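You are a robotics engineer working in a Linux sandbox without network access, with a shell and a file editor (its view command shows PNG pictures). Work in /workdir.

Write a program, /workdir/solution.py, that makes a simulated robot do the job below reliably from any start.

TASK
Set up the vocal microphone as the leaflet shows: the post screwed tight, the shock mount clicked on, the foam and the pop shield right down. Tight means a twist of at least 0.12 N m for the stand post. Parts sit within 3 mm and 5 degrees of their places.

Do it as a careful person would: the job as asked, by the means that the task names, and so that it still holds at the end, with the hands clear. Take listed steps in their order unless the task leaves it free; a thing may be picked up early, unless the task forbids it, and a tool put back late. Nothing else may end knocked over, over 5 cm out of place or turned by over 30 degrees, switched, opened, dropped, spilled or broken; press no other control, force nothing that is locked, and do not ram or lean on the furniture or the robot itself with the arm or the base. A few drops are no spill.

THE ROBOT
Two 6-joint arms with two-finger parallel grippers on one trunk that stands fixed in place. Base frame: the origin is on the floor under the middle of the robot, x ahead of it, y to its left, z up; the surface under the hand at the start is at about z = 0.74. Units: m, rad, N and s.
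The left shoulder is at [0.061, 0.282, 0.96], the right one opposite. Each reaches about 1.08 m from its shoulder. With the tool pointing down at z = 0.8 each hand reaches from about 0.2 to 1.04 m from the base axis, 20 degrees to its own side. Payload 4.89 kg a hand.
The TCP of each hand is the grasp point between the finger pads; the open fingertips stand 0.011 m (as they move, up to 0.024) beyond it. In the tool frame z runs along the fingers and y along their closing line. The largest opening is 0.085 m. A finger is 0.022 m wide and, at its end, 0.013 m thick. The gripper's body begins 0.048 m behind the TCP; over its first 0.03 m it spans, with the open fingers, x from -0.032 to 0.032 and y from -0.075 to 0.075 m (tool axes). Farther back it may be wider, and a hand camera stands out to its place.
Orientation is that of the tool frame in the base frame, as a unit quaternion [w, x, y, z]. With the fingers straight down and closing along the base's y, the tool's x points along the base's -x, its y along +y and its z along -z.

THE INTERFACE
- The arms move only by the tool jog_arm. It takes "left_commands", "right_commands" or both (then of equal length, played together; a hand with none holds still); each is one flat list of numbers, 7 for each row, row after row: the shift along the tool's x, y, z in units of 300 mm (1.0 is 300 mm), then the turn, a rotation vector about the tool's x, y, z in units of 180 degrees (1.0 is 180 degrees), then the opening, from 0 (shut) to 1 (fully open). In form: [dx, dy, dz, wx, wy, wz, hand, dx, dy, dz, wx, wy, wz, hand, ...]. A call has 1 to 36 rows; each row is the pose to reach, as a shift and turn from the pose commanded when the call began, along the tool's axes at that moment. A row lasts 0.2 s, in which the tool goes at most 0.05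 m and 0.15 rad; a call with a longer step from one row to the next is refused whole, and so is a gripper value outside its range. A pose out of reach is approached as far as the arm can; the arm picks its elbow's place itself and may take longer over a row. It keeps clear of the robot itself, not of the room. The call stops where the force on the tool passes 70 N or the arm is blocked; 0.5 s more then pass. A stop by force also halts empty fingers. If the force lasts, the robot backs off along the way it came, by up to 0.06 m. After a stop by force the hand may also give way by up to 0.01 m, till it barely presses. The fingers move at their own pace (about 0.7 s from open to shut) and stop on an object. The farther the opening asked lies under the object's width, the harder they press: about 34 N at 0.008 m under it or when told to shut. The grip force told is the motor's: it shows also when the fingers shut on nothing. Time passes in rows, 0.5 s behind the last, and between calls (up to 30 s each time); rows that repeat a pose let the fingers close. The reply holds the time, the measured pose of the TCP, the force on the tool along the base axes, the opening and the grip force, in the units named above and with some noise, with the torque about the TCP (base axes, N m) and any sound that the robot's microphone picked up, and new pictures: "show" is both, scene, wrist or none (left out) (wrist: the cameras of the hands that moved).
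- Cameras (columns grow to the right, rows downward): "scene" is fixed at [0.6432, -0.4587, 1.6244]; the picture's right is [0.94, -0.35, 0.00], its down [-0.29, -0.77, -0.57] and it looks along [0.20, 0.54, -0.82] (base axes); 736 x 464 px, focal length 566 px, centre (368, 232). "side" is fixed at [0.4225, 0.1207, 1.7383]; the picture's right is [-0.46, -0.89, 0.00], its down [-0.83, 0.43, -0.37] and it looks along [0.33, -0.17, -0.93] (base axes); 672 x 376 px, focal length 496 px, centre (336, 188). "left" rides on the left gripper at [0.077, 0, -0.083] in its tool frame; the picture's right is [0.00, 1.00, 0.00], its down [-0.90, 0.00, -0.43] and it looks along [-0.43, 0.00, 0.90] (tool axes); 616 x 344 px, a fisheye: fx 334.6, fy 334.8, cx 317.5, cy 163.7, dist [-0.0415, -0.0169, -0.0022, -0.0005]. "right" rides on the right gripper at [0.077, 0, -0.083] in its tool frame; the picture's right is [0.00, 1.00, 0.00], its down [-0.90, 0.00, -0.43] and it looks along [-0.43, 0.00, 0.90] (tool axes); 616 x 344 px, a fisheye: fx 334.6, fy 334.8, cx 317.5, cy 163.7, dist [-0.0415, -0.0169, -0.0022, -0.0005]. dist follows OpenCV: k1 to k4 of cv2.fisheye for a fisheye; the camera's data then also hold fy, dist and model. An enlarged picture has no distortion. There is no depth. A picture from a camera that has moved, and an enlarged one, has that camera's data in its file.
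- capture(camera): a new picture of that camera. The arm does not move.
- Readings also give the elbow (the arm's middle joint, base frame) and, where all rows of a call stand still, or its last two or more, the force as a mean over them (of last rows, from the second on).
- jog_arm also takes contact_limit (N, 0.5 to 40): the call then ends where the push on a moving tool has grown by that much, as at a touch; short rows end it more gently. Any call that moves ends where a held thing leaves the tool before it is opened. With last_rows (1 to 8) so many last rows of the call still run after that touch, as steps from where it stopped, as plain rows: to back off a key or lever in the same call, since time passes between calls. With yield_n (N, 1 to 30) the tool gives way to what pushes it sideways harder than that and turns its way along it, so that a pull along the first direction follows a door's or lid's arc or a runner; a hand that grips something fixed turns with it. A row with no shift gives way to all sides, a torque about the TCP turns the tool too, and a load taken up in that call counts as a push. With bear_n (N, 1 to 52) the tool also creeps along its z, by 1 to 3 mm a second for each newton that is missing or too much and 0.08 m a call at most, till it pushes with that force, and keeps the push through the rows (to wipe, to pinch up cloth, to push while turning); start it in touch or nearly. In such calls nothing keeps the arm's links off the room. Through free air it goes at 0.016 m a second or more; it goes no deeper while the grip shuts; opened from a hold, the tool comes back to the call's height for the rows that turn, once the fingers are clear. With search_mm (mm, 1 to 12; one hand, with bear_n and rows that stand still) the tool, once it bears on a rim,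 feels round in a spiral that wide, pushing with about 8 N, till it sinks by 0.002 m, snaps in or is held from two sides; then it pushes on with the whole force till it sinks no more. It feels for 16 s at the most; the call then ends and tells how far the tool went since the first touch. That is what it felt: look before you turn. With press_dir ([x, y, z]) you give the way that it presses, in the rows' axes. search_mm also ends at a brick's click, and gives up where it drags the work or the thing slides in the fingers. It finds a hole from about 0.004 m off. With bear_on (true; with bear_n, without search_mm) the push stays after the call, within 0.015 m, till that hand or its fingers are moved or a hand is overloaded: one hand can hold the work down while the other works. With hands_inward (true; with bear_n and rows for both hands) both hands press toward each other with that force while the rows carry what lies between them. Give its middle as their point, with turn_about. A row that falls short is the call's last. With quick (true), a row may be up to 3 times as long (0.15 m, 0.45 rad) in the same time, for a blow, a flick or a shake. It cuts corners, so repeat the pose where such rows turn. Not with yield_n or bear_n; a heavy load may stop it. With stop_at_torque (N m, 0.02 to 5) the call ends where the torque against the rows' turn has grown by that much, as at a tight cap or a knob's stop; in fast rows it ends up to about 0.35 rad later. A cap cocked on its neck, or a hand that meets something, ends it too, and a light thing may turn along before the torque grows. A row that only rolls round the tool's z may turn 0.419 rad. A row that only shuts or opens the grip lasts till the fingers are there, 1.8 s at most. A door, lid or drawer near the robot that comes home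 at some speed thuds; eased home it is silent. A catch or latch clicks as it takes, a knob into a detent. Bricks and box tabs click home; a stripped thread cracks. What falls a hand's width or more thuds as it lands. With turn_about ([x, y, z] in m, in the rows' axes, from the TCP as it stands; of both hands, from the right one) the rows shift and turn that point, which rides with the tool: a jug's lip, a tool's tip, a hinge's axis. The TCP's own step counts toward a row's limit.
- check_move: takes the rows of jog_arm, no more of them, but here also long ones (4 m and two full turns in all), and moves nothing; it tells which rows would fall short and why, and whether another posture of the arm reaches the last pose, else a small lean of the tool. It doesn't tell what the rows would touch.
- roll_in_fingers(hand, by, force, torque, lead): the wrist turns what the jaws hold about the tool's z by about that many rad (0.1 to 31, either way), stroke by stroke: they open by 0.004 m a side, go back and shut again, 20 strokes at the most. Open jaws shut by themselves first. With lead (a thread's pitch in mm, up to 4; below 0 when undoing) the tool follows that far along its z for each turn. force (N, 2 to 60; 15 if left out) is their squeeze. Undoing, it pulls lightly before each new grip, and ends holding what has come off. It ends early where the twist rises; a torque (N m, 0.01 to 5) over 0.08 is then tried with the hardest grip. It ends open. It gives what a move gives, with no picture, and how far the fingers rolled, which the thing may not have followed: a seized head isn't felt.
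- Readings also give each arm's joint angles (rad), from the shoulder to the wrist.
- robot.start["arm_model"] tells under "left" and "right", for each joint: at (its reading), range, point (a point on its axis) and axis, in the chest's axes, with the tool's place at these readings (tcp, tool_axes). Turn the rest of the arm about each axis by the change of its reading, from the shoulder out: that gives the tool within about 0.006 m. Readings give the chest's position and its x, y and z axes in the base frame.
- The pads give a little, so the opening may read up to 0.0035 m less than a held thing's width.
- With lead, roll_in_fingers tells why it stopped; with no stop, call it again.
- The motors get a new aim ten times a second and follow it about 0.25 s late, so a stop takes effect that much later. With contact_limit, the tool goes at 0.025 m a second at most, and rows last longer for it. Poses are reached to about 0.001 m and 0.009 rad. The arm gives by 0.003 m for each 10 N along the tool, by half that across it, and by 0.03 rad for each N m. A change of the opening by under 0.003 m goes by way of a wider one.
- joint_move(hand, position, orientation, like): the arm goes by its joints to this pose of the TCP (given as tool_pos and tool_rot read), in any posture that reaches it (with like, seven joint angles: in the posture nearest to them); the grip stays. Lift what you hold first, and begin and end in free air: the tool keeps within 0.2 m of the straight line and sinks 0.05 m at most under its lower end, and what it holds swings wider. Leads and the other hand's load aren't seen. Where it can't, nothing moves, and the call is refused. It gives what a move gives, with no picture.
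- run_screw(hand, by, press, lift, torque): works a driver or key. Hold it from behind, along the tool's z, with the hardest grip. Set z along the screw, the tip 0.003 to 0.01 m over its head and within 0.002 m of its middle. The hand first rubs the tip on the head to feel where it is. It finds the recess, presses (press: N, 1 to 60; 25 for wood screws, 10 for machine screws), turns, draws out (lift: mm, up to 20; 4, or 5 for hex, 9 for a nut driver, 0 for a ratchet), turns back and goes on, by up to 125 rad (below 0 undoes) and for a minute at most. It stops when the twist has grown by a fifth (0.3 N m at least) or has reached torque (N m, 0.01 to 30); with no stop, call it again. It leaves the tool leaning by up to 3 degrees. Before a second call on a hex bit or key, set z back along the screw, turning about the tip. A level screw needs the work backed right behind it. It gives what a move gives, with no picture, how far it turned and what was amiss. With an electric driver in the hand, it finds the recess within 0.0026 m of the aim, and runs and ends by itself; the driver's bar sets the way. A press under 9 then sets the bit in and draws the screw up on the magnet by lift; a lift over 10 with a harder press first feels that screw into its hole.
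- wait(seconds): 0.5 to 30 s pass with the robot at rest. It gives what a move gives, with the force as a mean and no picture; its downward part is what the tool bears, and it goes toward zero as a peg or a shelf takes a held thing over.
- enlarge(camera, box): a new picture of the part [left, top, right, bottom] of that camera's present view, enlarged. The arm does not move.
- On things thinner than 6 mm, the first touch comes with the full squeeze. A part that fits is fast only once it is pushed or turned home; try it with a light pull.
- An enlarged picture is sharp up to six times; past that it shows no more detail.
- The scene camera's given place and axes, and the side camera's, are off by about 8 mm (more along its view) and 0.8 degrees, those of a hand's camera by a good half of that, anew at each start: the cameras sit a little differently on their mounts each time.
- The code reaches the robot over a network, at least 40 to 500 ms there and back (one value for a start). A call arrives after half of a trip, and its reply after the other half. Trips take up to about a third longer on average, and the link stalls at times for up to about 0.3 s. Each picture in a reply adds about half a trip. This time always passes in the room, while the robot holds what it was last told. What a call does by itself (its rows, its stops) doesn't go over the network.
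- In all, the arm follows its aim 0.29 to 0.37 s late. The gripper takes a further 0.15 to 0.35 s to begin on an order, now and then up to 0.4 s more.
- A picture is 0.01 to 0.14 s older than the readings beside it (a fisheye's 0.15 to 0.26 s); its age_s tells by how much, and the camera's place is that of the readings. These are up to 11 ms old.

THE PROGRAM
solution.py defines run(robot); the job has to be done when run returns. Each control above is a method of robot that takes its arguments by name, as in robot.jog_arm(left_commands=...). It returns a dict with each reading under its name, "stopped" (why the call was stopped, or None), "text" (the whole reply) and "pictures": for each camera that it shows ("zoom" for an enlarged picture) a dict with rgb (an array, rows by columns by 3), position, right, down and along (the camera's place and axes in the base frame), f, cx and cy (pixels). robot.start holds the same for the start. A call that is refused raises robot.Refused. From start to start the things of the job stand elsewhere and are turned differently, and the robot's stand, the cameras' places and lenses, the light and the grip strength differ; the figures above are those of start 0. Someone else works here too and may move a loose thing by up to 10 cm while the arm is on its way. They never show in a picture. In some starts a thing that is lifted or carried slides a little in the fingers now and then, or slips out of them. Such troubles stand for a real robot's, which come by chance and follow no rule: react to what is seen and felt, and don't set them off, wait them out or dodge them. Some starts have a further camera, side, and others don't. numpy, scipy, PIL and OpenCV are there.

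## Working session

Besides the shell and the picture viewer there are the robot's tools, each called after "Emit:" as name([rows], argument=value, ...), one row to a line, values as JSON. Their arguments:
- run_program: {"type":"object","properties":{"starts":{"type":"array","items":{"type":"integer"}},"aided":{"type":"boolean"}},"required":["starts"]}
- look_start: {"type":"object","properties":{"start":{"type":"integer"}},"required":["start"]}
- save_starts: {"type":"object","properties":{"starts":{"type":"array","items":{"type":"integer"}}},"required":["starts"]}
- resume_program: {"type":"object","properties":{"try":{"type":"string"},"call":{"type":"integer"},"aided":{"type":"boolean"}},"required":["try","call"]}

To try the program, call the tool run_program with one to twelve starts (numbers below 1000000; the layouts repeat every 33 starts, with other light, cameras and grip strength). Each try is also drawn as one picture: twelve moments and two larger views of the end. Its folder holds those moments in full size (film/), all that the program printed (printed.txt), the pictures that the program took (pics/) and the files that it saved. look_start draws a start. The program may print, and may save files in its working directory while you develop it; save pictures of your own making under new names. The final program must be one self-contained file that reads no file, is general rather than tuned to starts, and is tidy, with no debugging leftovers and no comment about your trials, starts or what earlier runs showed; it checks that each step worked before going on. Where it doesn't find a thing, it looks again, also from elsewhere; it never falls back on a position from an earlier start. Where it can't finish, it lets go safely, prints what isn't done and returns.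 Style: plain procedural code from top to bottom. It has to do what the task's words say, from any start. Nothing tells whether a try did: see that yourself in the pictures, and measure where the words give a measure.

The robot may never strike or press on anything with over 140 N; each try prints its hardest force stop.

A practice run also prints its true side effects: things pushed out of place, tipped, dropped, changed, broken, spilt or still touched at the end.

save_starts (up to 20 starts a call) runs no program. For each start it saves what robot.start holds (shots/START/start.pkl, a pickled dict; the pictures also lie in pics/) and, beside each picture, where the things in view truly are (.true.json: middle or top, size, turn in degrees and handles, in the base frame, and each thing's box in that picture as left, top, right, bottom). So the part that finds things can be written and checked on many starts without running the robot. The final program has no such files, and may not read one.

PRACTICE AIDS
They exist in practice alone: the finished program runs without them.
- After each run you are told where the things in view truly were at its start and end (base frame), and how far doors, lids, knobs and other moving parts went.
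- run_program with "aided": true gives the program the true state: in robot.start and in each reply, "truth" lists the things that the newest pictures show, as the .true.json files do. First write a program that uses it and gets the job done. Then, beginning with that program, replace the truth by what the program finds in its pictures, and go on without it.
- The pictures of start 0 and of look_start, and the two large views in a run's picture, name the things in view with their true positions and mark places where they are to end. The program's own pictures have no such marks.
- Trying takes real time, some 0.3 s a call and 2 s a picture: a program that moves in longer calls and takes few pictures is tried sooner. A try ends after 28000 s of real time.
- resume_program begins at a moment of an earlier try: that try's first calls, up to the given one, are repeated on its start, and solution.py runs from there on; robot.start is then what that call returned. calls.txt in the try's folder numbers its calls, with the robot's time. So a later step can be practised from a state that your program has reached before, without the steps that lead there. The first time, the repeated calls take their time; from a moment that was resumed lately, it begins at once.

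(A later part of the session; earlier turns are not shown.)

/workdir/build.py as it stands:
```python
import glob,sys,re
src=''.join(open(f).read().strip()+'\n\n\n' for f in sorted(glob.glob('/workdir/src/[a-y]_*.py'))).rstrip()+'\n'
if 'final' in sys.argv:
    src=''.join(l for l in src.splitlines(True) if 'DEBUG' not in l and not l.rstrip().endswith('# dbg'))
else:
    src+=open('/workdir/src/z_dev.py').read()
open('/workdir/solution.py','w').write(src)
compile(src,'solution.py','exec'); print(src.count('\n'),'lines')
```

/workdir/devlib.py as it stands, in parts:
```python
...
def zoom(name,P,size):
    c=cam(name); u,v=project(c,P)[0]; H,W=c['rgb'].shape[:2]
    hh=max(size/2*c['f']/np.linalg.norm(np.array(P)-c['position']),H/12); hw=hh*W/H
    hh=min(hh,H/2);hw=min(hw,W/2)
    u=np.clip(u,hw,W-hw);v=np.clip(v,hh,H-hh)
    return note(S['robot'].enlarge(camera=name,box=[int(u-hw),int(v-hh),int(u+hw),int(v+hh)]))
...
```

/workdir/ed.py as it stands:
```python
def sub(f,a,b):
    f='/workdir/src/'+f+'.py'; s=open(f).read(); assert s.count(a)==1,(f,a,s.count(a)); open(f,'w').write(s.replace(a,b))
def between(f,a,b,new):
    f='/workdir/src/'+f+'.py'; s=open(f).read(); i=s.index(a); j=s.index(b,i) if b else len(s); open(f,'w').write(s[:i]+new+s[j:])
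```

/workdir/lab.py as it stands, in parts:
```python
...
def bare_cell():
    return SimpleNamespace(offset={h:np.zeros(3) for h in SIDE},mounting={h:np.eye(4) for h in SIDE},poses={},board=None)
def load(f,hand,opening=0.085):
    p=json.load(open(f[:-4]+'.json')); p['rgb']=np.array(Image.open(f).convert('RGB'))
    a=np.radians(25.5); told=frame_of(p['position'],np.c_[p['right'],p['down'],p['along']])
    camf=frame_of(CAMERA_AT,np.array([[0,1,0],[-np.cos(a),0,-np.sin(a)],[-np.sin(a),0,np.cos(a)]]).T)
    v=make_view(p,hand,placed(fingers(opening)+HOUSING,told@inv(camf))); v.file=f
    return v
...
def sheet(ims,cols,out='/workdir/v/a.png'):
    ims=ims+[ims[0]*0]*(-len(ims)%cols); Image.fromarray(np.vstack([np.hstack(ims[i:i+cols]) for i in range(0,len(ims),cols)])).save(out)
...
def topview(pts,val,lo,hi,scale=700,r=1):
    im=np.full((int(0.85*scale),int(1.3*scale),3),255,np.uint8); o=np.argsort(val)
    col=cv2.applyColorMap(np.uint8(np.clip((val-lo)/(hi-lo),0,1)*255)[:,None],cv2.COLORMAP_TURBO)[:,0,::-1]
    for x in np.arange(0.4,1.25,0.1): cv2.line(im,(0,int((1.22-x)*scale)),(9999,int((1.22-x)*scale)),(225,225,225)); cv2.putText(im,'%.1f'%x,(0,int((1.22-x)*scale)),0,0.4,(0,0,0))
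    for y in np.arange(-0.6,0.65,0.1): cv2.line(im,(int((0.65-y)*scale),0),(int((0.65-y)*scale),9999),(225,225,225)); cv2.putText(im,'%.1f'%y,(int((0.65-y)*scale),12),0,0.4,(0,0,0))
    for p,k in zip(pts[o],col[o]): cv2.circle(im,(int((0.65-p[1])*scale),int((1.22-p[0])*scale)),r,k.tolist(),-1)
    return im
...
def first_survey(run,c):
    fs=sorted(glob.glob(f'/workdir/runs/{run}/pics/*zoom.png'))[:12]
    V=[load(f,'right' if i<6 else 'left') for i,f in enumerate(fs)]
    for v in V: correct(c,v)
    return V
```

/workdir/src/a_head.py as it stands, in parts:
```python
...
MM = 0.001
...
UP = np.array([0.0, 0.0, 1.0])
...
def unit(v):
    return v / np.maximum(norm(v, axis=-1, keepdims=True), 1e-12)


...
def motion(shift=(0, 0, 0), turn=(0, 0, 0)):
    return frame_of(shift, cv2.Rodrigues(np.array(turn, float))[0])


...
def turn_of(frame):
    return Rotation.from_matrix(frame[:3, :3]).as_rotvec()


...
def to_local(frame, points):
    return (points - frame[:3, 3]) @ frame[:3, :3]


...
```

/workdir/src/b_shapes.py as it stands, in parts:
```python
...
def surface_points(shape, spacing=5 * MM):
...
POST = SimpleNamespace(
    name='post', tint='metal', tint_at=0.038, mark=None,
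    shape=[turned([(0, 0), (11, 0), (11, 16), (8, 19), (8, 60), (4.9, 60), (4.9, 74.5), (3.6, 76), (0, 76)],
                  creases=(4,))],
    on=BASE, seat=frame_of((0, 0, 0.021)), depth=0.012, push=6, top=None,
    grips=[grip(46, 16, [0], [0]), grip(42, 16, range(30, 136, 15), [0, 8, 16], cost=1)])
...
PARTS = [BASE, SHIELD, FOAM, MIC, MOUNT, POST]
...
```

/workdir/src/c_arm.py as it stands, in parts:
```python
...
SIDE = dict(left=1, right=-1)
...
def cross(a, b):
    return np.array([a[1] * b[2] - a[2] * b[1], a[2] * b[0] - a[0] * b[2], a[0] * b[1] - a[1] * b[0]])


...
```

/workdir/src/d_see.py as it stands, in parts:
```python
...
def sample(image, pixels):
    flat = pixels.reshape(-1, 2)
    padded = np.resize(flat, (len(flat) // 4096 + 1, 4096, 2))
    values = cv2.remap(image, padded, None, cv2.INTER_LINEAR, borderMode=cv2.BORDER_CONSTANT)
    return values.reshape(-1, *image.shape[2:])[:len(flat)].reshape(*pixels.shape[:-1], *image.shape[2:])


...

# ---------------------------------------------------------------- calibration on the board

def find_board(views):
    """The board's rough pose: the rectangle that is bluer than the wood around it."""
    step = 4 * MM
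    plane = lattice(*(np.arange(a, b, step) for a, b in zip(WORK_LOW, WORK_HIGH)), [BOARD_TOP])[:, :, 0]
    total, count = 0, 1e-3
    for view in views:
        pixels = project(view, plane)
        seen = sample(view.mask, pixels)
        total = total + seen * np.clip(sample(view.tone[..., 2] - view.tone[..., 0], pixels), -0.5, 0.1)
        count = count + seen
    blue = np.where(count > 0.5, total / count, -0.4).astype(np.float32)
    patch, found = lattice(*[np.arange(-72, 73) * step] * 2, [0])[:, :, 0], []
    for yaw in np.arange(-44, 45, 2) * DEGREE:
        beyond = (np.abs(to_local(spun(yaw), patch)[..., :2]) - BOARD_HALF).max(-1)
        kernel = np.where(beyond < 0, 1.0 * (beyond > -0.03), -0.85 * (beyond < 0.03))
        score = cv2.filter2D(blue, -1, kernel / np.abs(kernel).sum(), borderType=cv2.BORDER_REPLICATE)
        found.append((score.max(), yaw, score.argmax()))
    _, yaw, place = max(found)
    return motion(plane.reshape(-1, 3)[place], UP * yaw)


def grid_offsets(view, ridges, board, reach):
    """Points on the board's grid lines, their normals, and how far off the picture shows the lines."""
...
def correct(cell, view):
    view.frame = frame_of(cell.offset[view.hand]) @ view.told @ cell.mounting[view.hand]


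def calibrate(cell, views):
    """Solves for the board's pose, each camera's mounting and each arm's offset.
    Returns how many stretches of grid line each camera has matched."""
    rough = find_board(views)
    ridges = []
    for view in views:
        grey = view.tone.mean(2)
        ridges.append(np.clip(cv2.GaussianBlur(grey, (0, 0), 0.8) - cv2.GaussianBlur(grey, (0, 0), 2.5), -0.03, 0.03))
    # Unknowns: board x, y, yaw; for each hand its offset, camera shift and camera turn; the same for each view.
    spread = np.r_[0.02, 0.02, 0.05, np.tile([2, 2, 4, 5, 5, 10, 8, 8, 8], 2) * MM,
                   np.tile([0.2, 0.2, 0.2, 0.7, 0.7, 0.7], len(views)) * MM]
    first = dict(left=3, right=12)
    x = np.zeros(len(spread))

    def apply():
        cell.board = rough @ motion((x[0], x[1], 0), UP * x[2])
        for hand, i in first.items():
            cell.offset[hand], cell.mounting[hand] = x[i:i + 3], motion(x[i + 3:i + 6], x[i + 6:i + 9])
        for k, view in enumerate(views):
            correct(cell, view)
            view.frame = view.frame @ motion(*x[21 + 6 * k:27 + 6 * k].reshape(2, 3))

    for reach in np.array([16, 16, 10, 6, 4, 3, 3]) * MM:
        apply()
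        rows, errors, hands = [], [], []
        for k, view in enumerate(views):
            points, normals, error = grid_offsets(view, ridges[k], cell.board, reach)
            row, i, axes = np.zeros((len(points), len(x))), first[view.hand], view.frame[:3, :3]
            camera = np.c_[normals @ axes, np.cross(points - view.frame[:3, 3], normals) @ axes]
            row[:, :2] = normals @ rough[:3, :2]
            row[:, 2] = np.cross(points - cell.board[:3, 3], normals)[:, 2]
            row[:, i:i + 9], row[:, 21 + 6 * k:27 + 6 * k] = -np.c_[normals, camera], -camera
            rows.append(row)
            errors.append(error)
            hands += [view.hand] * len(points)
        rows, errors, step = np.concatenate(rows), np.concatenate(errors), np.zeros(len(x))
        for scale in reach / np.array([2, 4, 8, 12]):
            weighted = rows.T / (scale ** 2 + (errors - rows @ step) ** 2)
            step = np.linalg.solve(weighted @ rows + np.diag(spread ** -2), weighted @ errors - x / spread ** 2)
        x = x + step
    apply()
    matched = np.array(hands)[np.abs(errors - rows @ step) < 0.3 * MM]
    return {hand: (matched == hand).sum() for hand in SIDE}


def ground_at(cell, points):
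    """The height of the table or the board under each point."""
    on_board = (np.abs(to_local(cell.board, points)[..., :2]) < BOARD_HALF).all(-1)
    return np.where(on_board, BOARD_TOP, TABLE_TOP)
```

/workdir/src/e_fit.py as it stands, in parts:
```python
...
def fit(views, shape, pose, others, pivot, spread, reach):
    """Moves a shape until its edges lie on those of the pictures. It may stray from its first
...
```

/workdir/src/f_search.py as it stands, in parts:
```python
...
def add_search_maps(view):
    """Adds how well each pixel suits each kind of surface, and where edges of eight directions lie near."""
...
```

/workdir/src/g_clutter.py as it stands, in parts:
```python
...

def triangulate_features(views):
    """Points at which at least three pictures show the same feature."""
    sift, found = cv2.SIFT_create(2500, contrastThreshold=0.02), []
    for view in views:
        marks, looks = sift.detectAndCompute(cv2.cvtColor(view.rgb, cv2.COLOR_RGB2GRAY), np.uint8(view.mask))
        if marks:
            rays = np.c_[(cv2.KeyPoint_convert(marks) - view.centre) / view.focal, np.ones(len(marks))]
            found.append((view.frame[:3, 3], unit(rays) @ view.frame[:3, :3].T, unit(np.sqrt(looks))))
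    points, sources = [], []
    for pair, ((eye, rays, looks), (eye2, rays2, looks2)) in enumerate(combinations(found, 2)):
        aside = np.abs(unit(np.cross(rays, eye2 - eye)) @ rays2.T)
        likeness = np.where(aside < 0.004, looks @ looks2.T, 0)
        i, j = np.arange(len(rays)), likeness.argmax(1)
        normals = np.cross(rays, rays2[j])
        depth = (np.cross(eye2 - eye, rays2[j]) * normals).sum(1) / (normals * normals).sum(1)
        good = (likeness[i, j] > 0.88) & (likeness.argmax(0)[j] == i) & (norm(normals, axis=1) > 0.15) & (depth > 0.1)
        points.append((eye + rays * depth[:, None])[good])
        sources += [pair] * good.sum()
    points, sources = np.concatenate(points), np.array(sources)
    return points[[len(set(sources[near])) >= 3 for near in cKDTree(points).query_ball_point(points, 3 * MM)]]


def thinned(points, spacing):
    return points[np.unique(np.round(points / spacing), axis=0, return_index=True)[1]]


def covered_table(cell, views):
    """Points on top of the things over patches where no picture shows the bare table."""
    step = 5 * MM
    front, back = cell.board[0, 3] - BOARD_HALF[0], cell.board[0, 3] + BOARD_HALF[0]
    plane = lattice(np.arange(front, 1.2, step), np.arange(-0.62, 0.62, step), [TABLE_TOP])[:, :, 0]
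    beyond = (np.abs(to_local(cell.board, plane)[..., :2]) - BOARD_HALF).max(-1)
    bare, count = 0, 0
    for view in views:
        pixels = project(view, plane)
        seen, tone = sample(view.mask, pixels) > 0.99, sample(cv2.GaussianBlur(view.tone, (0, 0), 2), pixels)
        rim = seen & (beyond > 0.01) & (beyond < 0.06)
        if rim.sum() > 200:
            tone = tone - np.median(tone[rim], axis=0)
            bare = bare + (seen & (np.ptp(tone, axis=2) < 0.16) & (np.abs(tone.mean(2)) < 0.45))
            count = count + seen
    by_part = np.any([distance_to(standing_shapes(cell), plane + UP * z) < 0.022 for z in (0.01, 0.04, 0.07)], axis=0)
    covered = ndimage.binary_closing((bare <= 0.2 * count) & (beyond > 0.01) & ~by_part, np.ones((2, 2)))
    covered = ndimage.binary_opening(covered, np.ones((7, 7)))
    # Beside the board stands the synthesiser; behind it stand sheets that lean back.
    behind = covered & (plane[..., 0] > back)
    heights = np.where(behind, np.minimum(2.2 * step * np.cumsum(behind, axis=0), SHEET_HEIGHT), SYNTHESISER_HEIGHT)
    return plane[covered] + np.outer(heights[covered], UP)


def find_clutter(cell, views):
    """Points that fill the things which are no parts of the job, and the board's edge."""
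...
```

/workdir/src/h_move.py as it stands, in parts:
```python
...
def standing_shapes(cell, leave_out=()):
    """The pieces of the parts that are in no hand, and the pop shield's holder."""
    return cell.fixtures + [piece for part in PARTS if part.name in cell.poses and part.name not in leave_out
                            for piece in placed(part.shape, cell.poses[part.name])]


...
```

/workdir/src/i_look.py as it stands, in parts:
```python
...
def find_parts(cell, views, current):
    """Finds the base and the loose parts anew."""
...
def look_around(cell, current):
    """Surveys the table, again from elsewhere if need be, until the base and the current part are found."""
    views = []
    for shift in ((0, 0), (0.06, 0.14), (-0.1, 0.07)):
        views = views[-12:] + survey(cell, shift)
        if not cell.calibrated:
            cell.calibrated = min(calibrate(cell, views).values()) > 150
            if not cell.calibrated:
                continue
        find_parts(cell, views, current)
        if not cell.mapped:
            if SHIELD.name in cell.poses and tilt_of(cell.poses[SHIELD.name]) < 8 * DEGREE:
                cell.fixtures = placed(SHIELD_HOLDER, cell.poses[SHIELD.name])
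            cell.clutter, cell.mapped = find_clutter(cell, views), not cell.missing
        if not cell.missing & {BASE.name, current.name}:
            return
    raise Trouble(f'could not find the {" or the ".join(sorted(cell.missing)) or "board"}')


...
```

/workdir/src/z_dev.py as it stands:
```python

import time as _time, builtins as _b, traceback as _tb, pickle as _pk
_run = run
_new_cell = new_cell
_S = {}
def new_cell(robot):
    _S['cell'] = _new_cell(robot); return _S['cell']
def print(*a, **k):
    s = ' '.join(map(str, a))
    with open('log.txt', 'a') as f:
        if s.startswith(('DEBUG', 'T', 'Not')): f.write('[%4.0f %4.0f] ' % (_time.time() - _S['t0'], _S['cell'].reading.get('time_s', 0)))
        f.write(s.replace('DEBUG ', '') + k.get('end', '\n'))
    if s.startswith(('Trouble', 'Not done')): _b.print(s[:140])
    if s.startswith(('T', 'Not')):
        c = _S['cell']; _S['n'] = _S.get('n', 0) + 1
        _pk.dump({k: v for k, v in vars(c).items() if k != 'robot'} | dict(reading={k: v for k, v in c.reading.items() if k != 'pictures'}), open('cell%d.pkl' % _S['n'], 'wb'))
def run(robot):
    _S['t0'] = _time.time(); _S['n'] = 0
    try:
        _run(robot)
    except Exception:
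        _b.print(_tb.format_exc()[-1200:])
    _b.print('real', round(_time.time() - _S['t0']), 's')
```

```bash
cd /workdir && python build.py final; cat > t5.py <<'E'
from lab import *
ims=[]
for r,sl in (('037_start1016',slice(6,12)),('037_start1014',slice(6,12)),('037_start1037',slice(0,12)),('037_start1068',slice(6,12))):
    fs=sorted(glob.glob(f'/workdir/runs/{r}/pics/*zoom.png'))[sl]
    ims+=[cv2.resize(np.array(Image.open(f).convert('RGB')),(260,260),interpolation=cv2.INTER_AREA) for f in fs]
print(Image.open(fs[0]).size, json.load(open(fs[0][:-4]+'.json')))
sheet(ims,6)
E
python t5.py
```

```text
1599 lines
(616, 616) {'position': [0.7204, 0.0282, 1.1703], 'right': [-0.8612, 0.4988, -0.0976], 'down': [0.3578, 0.7314, 0.5806], 'along': [0.361, 0.465, -0.8083], 'f': 471.6, 'cx': 306.5, 'cy': 290.9, 'age_s': 0.253}
```

View /workdir/v/a.png

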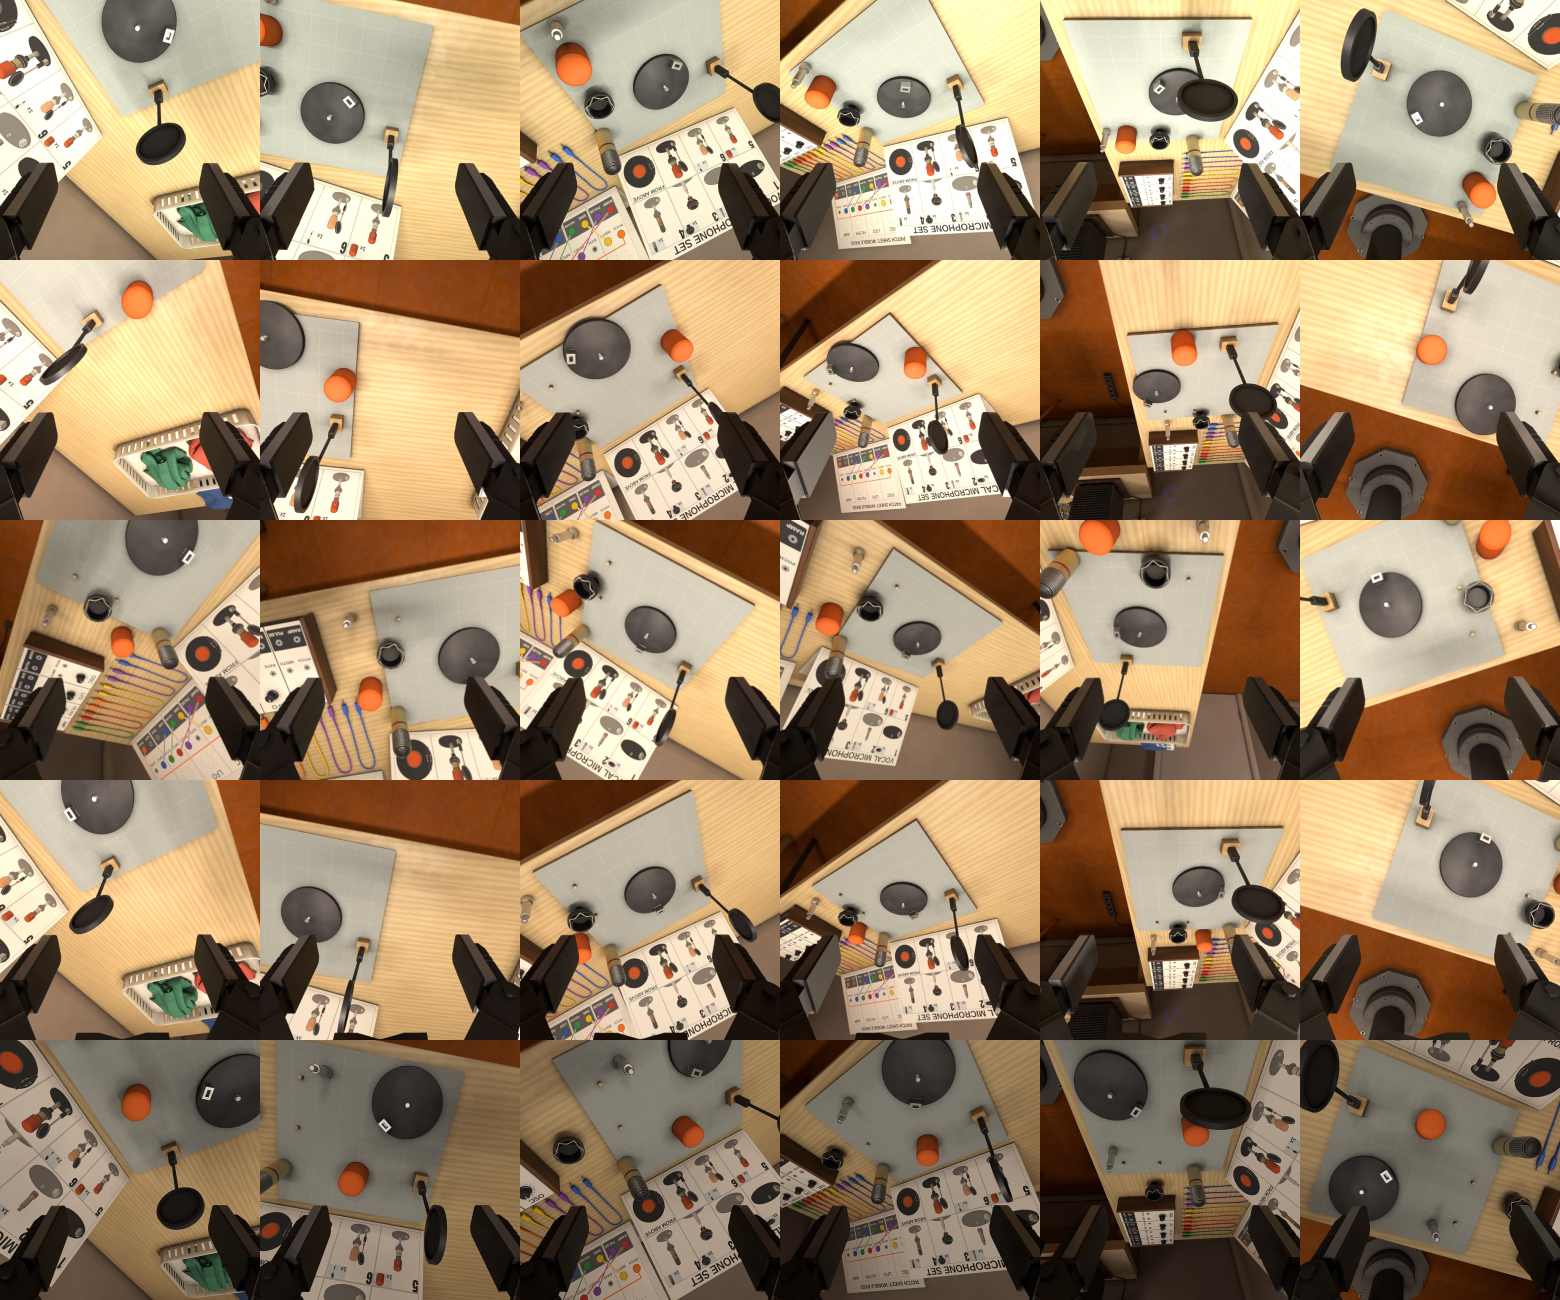

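```bash
cd /workdir && cat > t5.py <<'E'
from lab import *
for d in sorted(glob.glob('runs/03[17]*')):
    run=d.split('/')[1]; c=bare_cell(); V=first_survey(run,c)
    n=calibrate(c,V)
    print(run,n,[round(float((v.rgb.min(2)>=248).mean()),2) for v in V],[int(np.median(v.rgb)) for v in V])
fs=sorted(glob.glob('/workdir/runs/031_start218/pics/*zoom.png'))
print([int(np.median(np.array(Image.open(f).convert('RGB')))) for f in fs[:72]])
E
python t5.py
```

```text
031_start213 {'left': np.int64(778), 'right': np.int64(618)} [0.0, 0.0, 0.0, 0.0, 0.0, 0.0, 0.0, 0.0, 0.0, 0.0, 0.0, 0.0] [99, 97, 122, 104, 93, 102, 113, 127, 136, 129, 65, 122]
031_start215 {'left': np.int64(693), 'right': np.int64(692)} [0.0, 0.0, 0.0, 0.0, 0.0, 0.0, 0.0, 0.0, 0.0, 0.0, 0.0, 0.0] [112, 123, 151, 131, 102, 119, 132, 143, 132, 142, 81, 133]
031_start216 {'left': np.int64(661), 'right': np.int64(650)} [0.0, 0.0, 0.0, 0.0, 0.0, 0.0, 0.0, 0.0, 0.0, 0.0, 0.0, 0.0] [118, 122, 135, 129, 117, 121, 118, 126, 143, 131, 80, 134]
031_start217 {'left': np.int64(662), 'right': np.int64(745)} [0.0, 0.0, 0.0, 0.0, 0.0, 0.0, 0.0, 0.0, 0.0, 0.0, 0.0, 0.0] [159, 158, 177, 147, 147, 153, 128, 136, 148, 157, 99, 146]
031_start218 {'left': np.int64(47), 'right': np.int64(607)} [0.0, 0.0, 0.0, 0.0, 0.0, 0.0, 0.29, 0.36, 0.37, 0.4, 0.27, 0.38] [112, 123, 134, 132, 111, 128, 252, 254, 253, 253, 162, 253]
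031_start221 {'left': np.int64(724), 'right': np.int64(622)} [0.0, 0.0, 0.0, 0.0, 0.0, 0.0, 0.0, 0.0, 0.0, 0.0, 0.0, 0.0] [126, 118, 143, 117, 109, 121, 119, 140, 138, 141, 74, 118]
037_start1014 {'left': np.int64(599), 'right': np.int64(783)} [0.0, 0.0, 0.0, 0.0, 0.0, 0.0, 0.01, 0.0, 0.0, 0.0, 0.0, 0.0] [147, 123, 152, 128, 94, 131, 179, 152, 161, 164, 87, 166]
037_start1016 {'left': np.int64(648), 'right': np.int64(591)} [0.0, 0.0, 0.0, 0.0, 0.0, 0.01, 0.06, 0.0, 0.0, 0.09, 0.08, 0.0] [149, 153, 164, 145, 126, 165, 176, 188, 177, 204, 143, 172]
037_start1037 {'left': np.int64(699), 'right': np.int64(739)} [0.0, 0.0, 0.0, 0.0, 0.0, 0.0, 0.0, 0.0, 0.0, 0.0, 0.0, 0.0] [129, 124, 168, 124, 118, 152, 155, 134, 149, 133, 79, 153]
037_start1068 {'left': np.int64(728), 'right': np.int64(589)} [0.0, 0.0, 0.0, 0.0, 0.0, 0.0, 0.0, 0.0, 0.0, 0.0, 0.0, 0.0] [118, 125, 141, 146, 108, 123, 100, 99, 109, 95, 53, 90]
037_start1083 {'left': np.int64(661), 'right': np.int64(745)} [0.07, 0.0, 0.0, 0.02, 0.01, 0.01, 0.0, 0.0, 0.0, 0.0, 0.0, 0.0] [177, 151, 176, 161, 147, 163, 138, 155, 145, 151, 100, 133]
037_start2 {'left': np.int64(818), 'right': np.int64(665)} [0.02, 0.0, 0.0, 0.01, 0.0, 0.0, 0.0, 0.0, 0.0, 0.0, 0.0, 0.0] [150, 157, 169, 159, 128, 146, 155, 160, 174, 164, 102, 151]
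[112, 123, 134, 132, 111, 128, 252, 254, 253, 253, 162, 253, 103, 119, 143, 119, 110, 115, 253, 253, 253, 253, 234, 254, 87, 105, 119, 116, 116, 105, 252, 245, 252, 251, 126, 221, 118, 123, 140, 129, 119, 135, 253, 254, 253, 253, 167, 252, 110, 117, 141, 126, 108, 119, 253, 253, 253, 253, 236, 254, 90, 103, 120, 121, 118, 107, 253, 233, 252, 247, 147, 223]
```

```bash
cd /workdir && cp -r src src_bak_031 && python - <<'E'
from ed import *
sub('d_see',"# ---------------------------------------------------------------- calibration on the board\n",'''def find_features(view):
    """The lines of sight to a picture's features, in the camera's frame, and their looks."""
    grey = cv2.cvtColor(view.rgb, cv2.COLOR_RGB2GRAY)
    marks, looks = cv2.SIFT_create(2500, contrastThreshold=0.02).detectAndCompute(grey, np.uint8(view.mask))
    if not marks:
        return None
    rays = np.c_[(cv2.KeyPoint_convert(marks) - 0.25 - view.centre) / view.focal, np.ones(len(marks))]
    return unit(rays), unit(np.sqrt(looks))


def crossings(a, b, rays_a, rays_b):
    """Where the lines of sight of two views pass each other: the points, the common normals and the gaps."""
    rays_a, rays_b, between = rays_a @ a.frame[:3, :3].T, rays_b @ b.frame[:3, :3].T, (b.frame - a.frame)[:3, 3]
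    normals = np.cross(rays_a, rays_b)
    depths = (np.cross(between, rays_b) * normals).sum(1) / (normals * normals).sum(1)
    return a.frame[:3, 3] + rays_a * depths[:, None], unit(normals), unit(normals) @ between


def match_features(views, tolerance):
    """For each pair of views, by number, the lines of sight to the features that both show."""
    features, pairs = [find_features(view) for view in views], {}
    for k, m in combinations([k for k, found in enumerate(features) if found], 2):
        (rays, looks), (rays2, looks2), a, b = features[k], features[m], views[k].frame, views[m].frame
        ways, ways2 = rays @ a[:3, :3].T, rays2 @ b[:3, :3].T
        aside = np.abs(unit(np.cross(ways, (b - a)[:3, 3])) @ ways2.T)
        likeness = np.where(aside < tolerance, looks @ looks2.T, 0)
        i, j = np.arange(len(rays)), likeness.argmax(1)
        good = (likeness[i, j] > 0.88) & (likeness.argmax(0)[j] == i) & (norm(np.cross(ways, ways2[j]), axis=1) > 0.15)
        rays, rays2 = rays[good], rays2[j[good]]
        depths = to_local(a, crossings(views[k], views[m], rays, rays2)[0])[:, 2]
        pairs[k, m] = rays[(depths > 0.1) & (depths < 1)], rays2[(depths > 0.1) & (depths < 1)]
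    return pairs


# ---------------------------------------------------------------- calibration on the board
''')
between('d_see',"def calibrate(","def ground_at",'''def calibrate(cell, views):
    """Solves for the board's pose, each camera's mounting and each arm's offset, from the board's grid
    and from features that several pictures show. Tells whether enough of them agree."""
    rough, pairs, ridges = find_board(views), match_features(views, 0.04), []
    for view in views:
        grey = view.tone.mean(2)
        ridges.append(np.clip(cv2.GaussianBlur(grey, (0, 0), 0.8) - cv2.GaussianBlur(grey, (0, 0), 2.5), -0.03, 0.03))
    # Unknowns: board x, y, yaw; for each hand its offset, camera shift and camera turn; the same for each view.
    spread = np.r_[0.02, 0.02, 0.05, np.tile([2, 2, 1, 5, 5, 10, 8, 8, 8], 2) * MM,
                   np.tile([0.2, 0.2, 0.2, 0.7, 0.7, 0.7], len(views)) * MM]
    first = dict(left=3, right=12)
    x = np.zeros(len(spread))

    def apply():
        cell.board = rough @ motion((x[0], x[1], 0), UP * x[2])
        for hand, i in first.items():
            cell.offset[hand], cell.mounting[hand] = x[i:i + 3], motion(x[i + 3:i + 6], x[i + 6:i + 9])
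        for k, view in enumerate(views):
            correct(cell, view)
            view.frame = view.frame @ motion(*x[21 + 6 * k:27 + 6 * k].reshape(2, 3))

    def effects(k, points, normals):
        # How far each unknown moves a view's line of sight at each point, along the normal.
        frame, i, rows = views[k].frame, first[views[k].hand], np.zeros((len(points), len(x)))
        camera = np.c_[normals @ frame[:3, :3], np.cross(points - frame[:3, 3], normals) @ frame[:3, :3]]
        rows[:, i:i + 9], rows[:, 21 + 6 * k:27 + 6 * k] = np.c_[normals, camera], camera
        return rows

    for reach in np.array([16, 16, 10, 6, 4, 3, 3]) * MM:
        apply()
        equations = []
        for k, view in enumerate(views):
            points, normals, errors = grid_offsets(view, ridges[k], cell.board, reach)
            rows = -effects(k, points, normals)
            rows[:, :3] = np.c_[normals @ rough[:3, :2], np.cross(points - cell.board[:3, 3], normals)[:, 2]]
            equations.append((rows, errors, np.ones(len(errors))))
        for (k, m), rays in pairs.items():
            points, normals, gaps = crossings(views[k], views[m], *rays)
            rows = effects(k, points, normals) - effects(m, points, normals)
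            equations.append((rows, gaps, np.full(len(gaps), FEATURE_WEIGHT)))
        (rows, errors, weights), step = map(np.concatenate, zip(*equations)), np.zeros(len(x))
        for scale in reach / np.array([2, 4, 8, 12]):
            weighted = rows.T * weights / (scale ** 2 + (errors - rows @ step) ** 2)
            step = np.linalg.solve(weighted @ rows + np.diag(spread ** -2), weighted @ errors - x / spread ** 2)
        x = x + step
    apply()
    support = weights * (np.abs(errors - rows @ step) < 0.3 * MM) @ (rows != 0)
    print('DEBUG support', support[[0, 3, 12]].round(), (weights < 1).sum(), (np.abs(errors - rows @ step)[weights < 1] < 0.6 * MM).sum())
    return support[[0, *first.values()]].min() > 100


''')
sub('d_see',"def find_board(views):","FEATURE_WEIGHT = 0.15\n\n\ndef find_board(views):")
between('g_clutter',"def triangulate_features","def thinned",'''def triangulate_features(views):
    """Points at which at least three pictures show the same feature."""
    found = [crossings(views[k], views[m], *rays)[0] for (k, m), rays in match_features(views, 0.004).items()]
    points, sources = np.concatenate(found), np.repeat(np.arange(len(found)), list(map(len, found)))
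    return points[[len(set(sources[near])) >= 3 for near in cKDTree(points).query_ball_point(points, 3 * MM)]]


''')
sub('i_look',"cell.calibrated = min(calibrate(cell, views).values()) > 150","cell.calibrated = calibrate(cell, views)")
E
cat > t5.py <<'E'
from lab import *
import lab
def show(c): return ' '.join(f"{(c.offset[h]/MM).round(1)} {(c.mounting[h][:3,3]/MM).round(1)} {(turn_of(c.mounting[h])/MM).round(1)} |" for h in SIDE)
go=lab.grid_offsets
def nogrid(hand):
    def f(view,*a):
        p,n,e=go(view,*a); k=0 if view.hand in hand else len(p); return p[:k],n[:k],e[:k]
    return f
for d in sorted(glob.glob('runs/03[17]*'))[:int(sys.argv[1])]:
    run=d.split('/')[1]; print(run)
    for w,hand in ((1e-6,()),(0.15,()),(0.15,('left',)),(0.15,('left','right'))):
        lab.FEATURE_WEIGHT=w; lab.grid_offsets=nogrid(hand)
        c=bare_cell(); V=first_survey(run,c); t=time.time(); ok=calibrate(c,V); print('   ',show(c),ok,round(time.time()-t,1))
E
python t5.py 6
```

```text
031_start213
DEBUG support [1397.  778.  619.] 5229 1760
    [-1.2 -0.7 -0.5] [-1.8 -1.1  1.6] [ 1.4 -0.2 -3.1] | [ 1.2  0.7 -0.4] [ 0.6  0.8 -8.3] [ 4.2  8.7 -1.6] | True 9.9
DEBUG support [1397.  837.  680.] 5229 1770
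    [-1.2 -0.7 -0.6] [-1.8 -1.   1.6] [ 1.4 -0.1 -3. ] | [ 1.2  0.7 -0.5] [ 0.7  0.8 -8.3] [ 4.2  8.6 -1.5] | True 9.5
DEBUG support [619.  60. 679.] 5229 1787
    [-1.3 -0.7 -0.5] [-1.7 -0.6  1.5] [ 1.9 -0.  -2.9] | [ 1.3  0.7 -0.5] [ 0.7  0.7 -8.3] [ 4.1  8.6 -1.5] | False 10.3
DEBUG support [ 0. 61. 61.] 5229 1801
    [-1.2 -0.8 -0.1] [-1.6 -0.6  1.8] [ 1.8 -0.  -2.7] | [1.2 0.8 0.1] [ 0.7  0.6 -7.6] [ 3.8  8.6 -1.4] | False 10.0
031_start215
DEBUG support [1386.  693.  693.] 7153 3052
    [ 1.  -0.7 -0.5] [ 1.   2.9 -3.9] [ 0.7 -4.7 11.2] | [-1.   0.7 -0.5] [-2.   3.2  4.5] [2.6 6.9 3.5] | True 10.9
DEBUG support [1388.  823.  821.] 7153 3073
    [ 1.  -0.8 -0.7] [ 1.   2.9 -4. ] [ 0.6 -4.7 11.5] | [-1.   0.8 -0.5] [-1.9  3.2  4.5] [2.5 6.5 3.7] | True 12.8
DEBUG support [693. 131. 824.] 7153 3078
    [ 1.  -0.7 -0.5] [ 0.8  2.8 -3.8] [ 0.4 -4.4 12. ] | [-1.   0.7 -0.4] [-1.8  3.1  4.6] [2.4 6.3 3.9] | True 12.9
DEBUG support [  0. 130. 130.] 7153 3087
    [ 1.  -0.8 -0.1] [ 0.8  2.6 -3.4] [ 0.1 -4.3 12. ] | [-1.   0.8  0.1] [-1.6  2.7  5.3] [1.8 5.8 3.4] | False 13.2
031_start216
DEBUG support [1311.  661.  650.] 5944 2225
    [-0.2  1.7 -0.5] [-4.2  0.1 -2.4] [ 5.9  0.4 -6.5] | [ 0.2 -1.7 -0.2] [ 3.8  4.1 -0.9] [ 1.2 -8.7  1.7] | True 14.6
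DEBUG support [1313.  762.  753.] 5944 2238
    [-0.2  1.7 -0.6] [-4.3  0.1 -2.5] [ 5.8  0.6 -6.4] | [ 0.2 -1.7 -0.2] [ 3.9  4.1 -1. ] [ 1.  -8.9  1.8] | True 13.1
DEBUG support [653. 100. 753.] 5944 2248
    [-0.3  1.6 -0.8] [-4.1  0.1 -2.4] [ 5.5  0.5 -5.7] | [ 0.3 -1.6 -0.2] [ 4.   4.  -0.9] [ 1.  -9.1  2.2] | True 12.3
DEBUG support [ 0. 99. 99.] 5944 2252
    [-0.1  1.4 -0.4] [-4.   0.1 -2.2] [ 5.3  0.4 -5.1] | [ 0.1 -1.4  0.4] [ 3.8  3.9 -0.1] [ 0.5 -9.2  2.4] | False 11.4
031_start217
DEBUG support [1408.  663.  745.] 5955 2262
    [-1.  -0.4 -0.4] [ 0.1 -5.5  3.2] [-3.8 -1.6 -0.6] | [ 1.   0.4 -0.2] [ 8.6 -2.8  1.1] [ 4.4 -5.8  2.3] | True 12.9
DEBUG support [1406.  768.  850.] 5955 2287
    [-1.  -0.4 -0.5] [-0.  -5.5  3.2] [-3.9 -1.4 -0.6] | [ 1.   0.4 -0.2] [ 8.6 -2.8  1.1] [ 4.5 -5.8  2.3] | True 14.1
DEBUG support [746. 106. 852.] 5955 2297
    [-1.  -0.4 -0.6] [-0.4 -5.3  3.3] [-3.6 -0.8 -0.4] | [ 1.   0.4 -0.2] [ 8.6 -2.8  1.1] [ 4.5 -5.8  2.2] | True 13.7
DEBUG support [  0. 103. 103.] 5955 2274
    [-1.  -0.6 -0.2] [-0.5 -5.   3.6] [-3.2 -0.7 -0.6] | [1.  0.6 0.2] [ 7.4 -2.3  1.2] [ 5.2 -4.2  2.2] | False 13.2
031_start218
DEBUG support [654.  47. 607.] 5439 1174
    [ 1.  -1.2  0.2] [ 2.8 -1.3 -0. ] [3.4 4.2 2.1] | [-1.   1.2 -0.6] [-4.5  6.2  2.3] [ 5.4 -9.9  1.2] | False 13.3
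DEBUG support [664. 107. 661.] 5439 1771
    [-0.2 -1.4  0.3] [ 3.6 -1.3  0.3] [-1.2 -0.9  1.1] | [ 0.2  1.4 -0.6] [-4.4  6.3  2.2] [  5.4 -10.1   1.1] | True 12.8
DEBUG support [610.  53. 663.] 5439 1775
    [-0.2 -1.4  0.1] [ 3.5 -1.4  0.3] [-1.5 -0.8  1.4] | [ 0.1  1.4 -0.6] [-4.4  6.3  2.2] [  5.4 -10.1   1.1] | False 13.7
DEBUG support [ 0. 53. 53.] 5439 1761
    [-0.2 -1.5  0.2] [ 3.7 -1.5  0.5] [-1.7 -1.1  1.7] | [ 0.2  1.5 -0.2] [-3.8  5.9  2.8] [  5.  -10.9   1.3] | False 13.7
031_start221
DEBUG support [1346.  724.  622.] 9691 3995
    [ 0.8 -1.1 -0.2] [ 0.1 -2.4 -6.5] [ 4.9  2.1 -9.7] | [-0.8  1.1  0.1] [ 1.7  0.8 -4.9] [-2.7 -6.5  0.4] | True 15.0
DEBUG support [1345.  919.  820.] 9691 3998
    [ 0.8 -1.1 -0.2] [ 0.1 -2.4 -6.5] [ 4.9  2.1 -9.5] | [-0.8  1.1  0.2] [ 1.8  0.7 -4.9] [-2.9 -6.7  0.5] | True 15.4
DEBUG support [624. 198. 822.] 9691 4000
    [ 0.8 -1.1 -0. ] [ 0.  -2.3 -6.3] [ 5.3  2.2 -9.4] | [-0.8  1.1  0.2] [ 1.8  0.7 -4.8] [-2.9 -6.7  0.7] | True 14.3
DEBUG support [  0. 197. 197.] 9691 3995
    [ 0.8 -1.3 -0.1] [ 0.1 -2.5 -5.5] [ 5.2  2.1 -8.9] | [-0.8  1.3  0.1] [ 1.8  0.4 -3.9] [-3.2 -6.8  1. ] | False 13.7
```

```bash
cd /workdir && python - <<'E'
from ed import *
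between('d_see',"    support = weights","\n\ndef ground_at","""    support = (rows[np.abs(errors - rows @ step) < 0.3 * MM] != 0).sum(0)[[0, *first.values()]]
    print('DEBUG support', support)
    return support.min() > 150
""")
sub('d_see',"FEATURE_WEIGHT = 0.15\n\n\n","")
sub('d_see',"np.full(len(gaps), FEATURE_WEIGHT)","np.full(len(gaps), 0.15)")
E
cat > t5.py <<'E'
from lab import *
T={'031_start218':None}
for run in sys.argv[1:]:
    c=bare_cell(); c.fixtures=[]; c.fitted=[]; c.held=dict(left=None,right=None); V=first_survey(run,c); calibrate(c,V)
    for v in V: add_search_maps(v)
    find_parts(c,V,POST)
    for p in PARTS:
        print(p.name,[ '%.2f/%d'%fit([v for v in V if v.hand==h],p.shape,c.poses[p.name],standing_shapes(c,[p.name]),c.poses[p.name],[1e-5]*6,2*MM)[1:] for h in SIDE])
    pts=find_clutter(c,V)
    Image.fromarray(topview(pts,pts[:,2],0.74,1.0)).save('v/a.png')
E
python t5.py 031_start218
```

```text
DEBUG support [664 400 954]
DEBUG found base (array([0.649, 0.1  , 0.752]), 0) 0.88 2280
DEBUG found pop shield (array([0.818, 0.243, 0.752]), 1) 0.79 2076
DEBUG found foam (array([0.796, 0.307, 0.74 ]), 0) 0.84 659
DEBUG found microphone (array([0.888, 0.029, 0.752]), 0) 0.85 1782
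DEBUG found shock mount (array([ 0.729, -0.054,  0.752]), 0) 0.81 1365
DEBUG found post (array([ 0.567, -0.063,  0.74 ]), 0) 0.77 687
base ['0.86/1203', '0.90/1077']
pop shield ['0.81/1413', '0.72/665']
foam ['0.90/470', '0.69/189']
microphone ['0.84/891', '0.85/891']
shock mount ['0.79/589', '0.82/776']
post ['0.77/354', '0.76/333']
```

View /workdir/v/a.png

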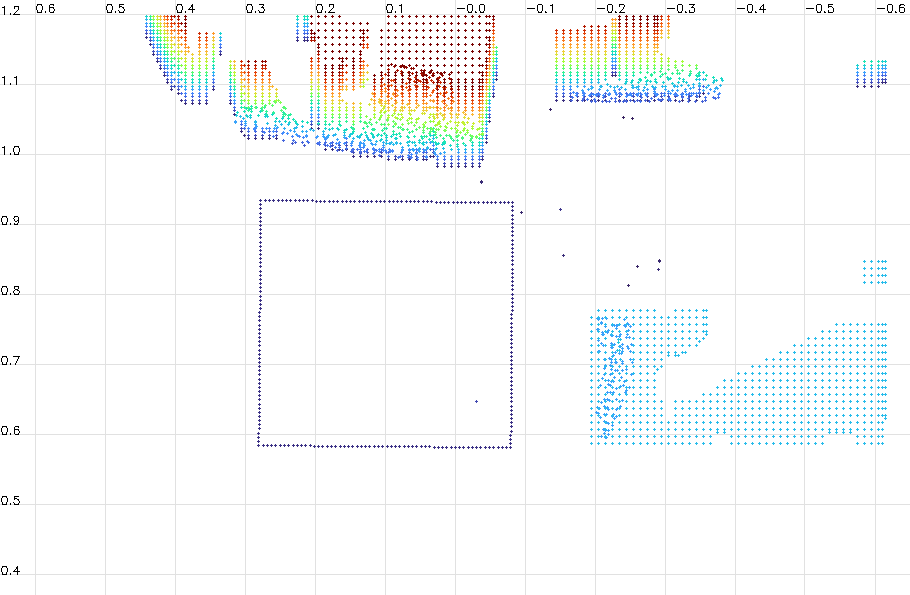

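```bash
cd /workdir && python - <<'E'
from ed import *
sub('g_clutter',"""            tone = tone - np.median(tone[rim], axis=0)
            bare = bare + (seen & (np.ptp(tone, axis=2) < 0.16) & (np.abs(tone.mean(2)) < 0.45))
            count = count + seen
""","""            # Where the picture is burnt out, it says little.
            say = seen * np.where(sample(view.rgb, pixels).min(2) > 240, 0.05, 1)
            tone = tone - np.median(tone[rim], axis=0)
            bare = bare + say * ((np.ptp(tone, axis=2) < 0.16) & (np.abs(tone.mean(2)) < 0.45))
            count = count + say
""")
E
cat > t6.py <<'E'
from lab import *
ims=[]
for run in sys.argv[1:]:
    c=bare_cell(); c.fixtures=[]; c.fitted=[]; c.held=dict(left=None,right=None); V=first_survey(run,c); calibrate(c,V)
    for v in V: add_search_maps(v)
    find_parts(c,V,POST); pts=find_clutter(c,V); pts=np.r_[pts,surface_points(standing_shapes(c))]
    ims.append(topview(pts,pts[:,2],0.74,1.0,scale=480))
sheet(ims,2)
E
python t6.py 031_start218 037_start1016 037_start1068 037_start1014 | cut -c7-; python build.py
```

```text
support [664 400 954]
found base (array([0.649, 0.1  , 0.752]), 0) 0.88 2280
found pop shield (array([0.818, 0.243, 0.752]), 1) 0.79 2076
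found foam (array([0.796, 0.307, 0.74 ]), 0) 0.84 659
found microphone (array([0.888, 0.029, 0.752]), 0) 0.85 1782
found shock mount (array([ 0.729, -0.054,  0.752]), 0) 0.81 1365
found post (array([ 0.567, -0.063,  0.74 ]), 0) 0.77 687
support [1252 1487 1417]
found base (array([0.777, 0.08 , 0.752]), 0) 0.88 2590
found pop shield (array([0.8  , 0.214, 0.752]), 1) 0.8 2233
found foam (array([ 0.632, -0.061,  0.752]), 0) 0.99 932
found microphone (array([ 0.828, -0.105,  0.752]), 0) 0.84 1700
found shock mount (array([ 0.727, -0.065,  0.752]), 0) 0.79 1341
found post (array([ 0.575, -0.051,  0.752]), 0) 0.8 706
support [1315 1642 1501]
found base (array([0.639, 0.207, 0.752]), 0) 0.89 1962
found pop shield (array([0.796, 0.268, 0.752]), 1) 0.81 1930
found foam (array([0.808, 0.124, 0.752]), 0) 0.99 939
found microphone (array([ 0.822, -0.042,  0.752]), 0) 0.85 1849
found shock mount (array([ 0.704, -0.124,  0.74 ]), 0) 0.8 1237
found post (array([0.607, 0.043, 0.752]), 0) 0.83 878
support [1382 1057 1241]
found base (array([ 0.722, -0.054,  0.752]), 0) 0.9 2414
found pop shield (array([0.9  , 0.101, 0.752]), 1) 0.74 2350
found foam (array([0.791, 0.106, 0.752]), 0) 0.98 996
found microphone (array([ 0.97 , -0.242,  0.74 ]), 0) 0.78 1178
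found shock mount (array([ 0.865, -0.205,  0.752]), 0) 0.75 1146
found post (array([ 0.751, -0.272,  0.74 ]), 0) 0.81 560
1664 lines
```

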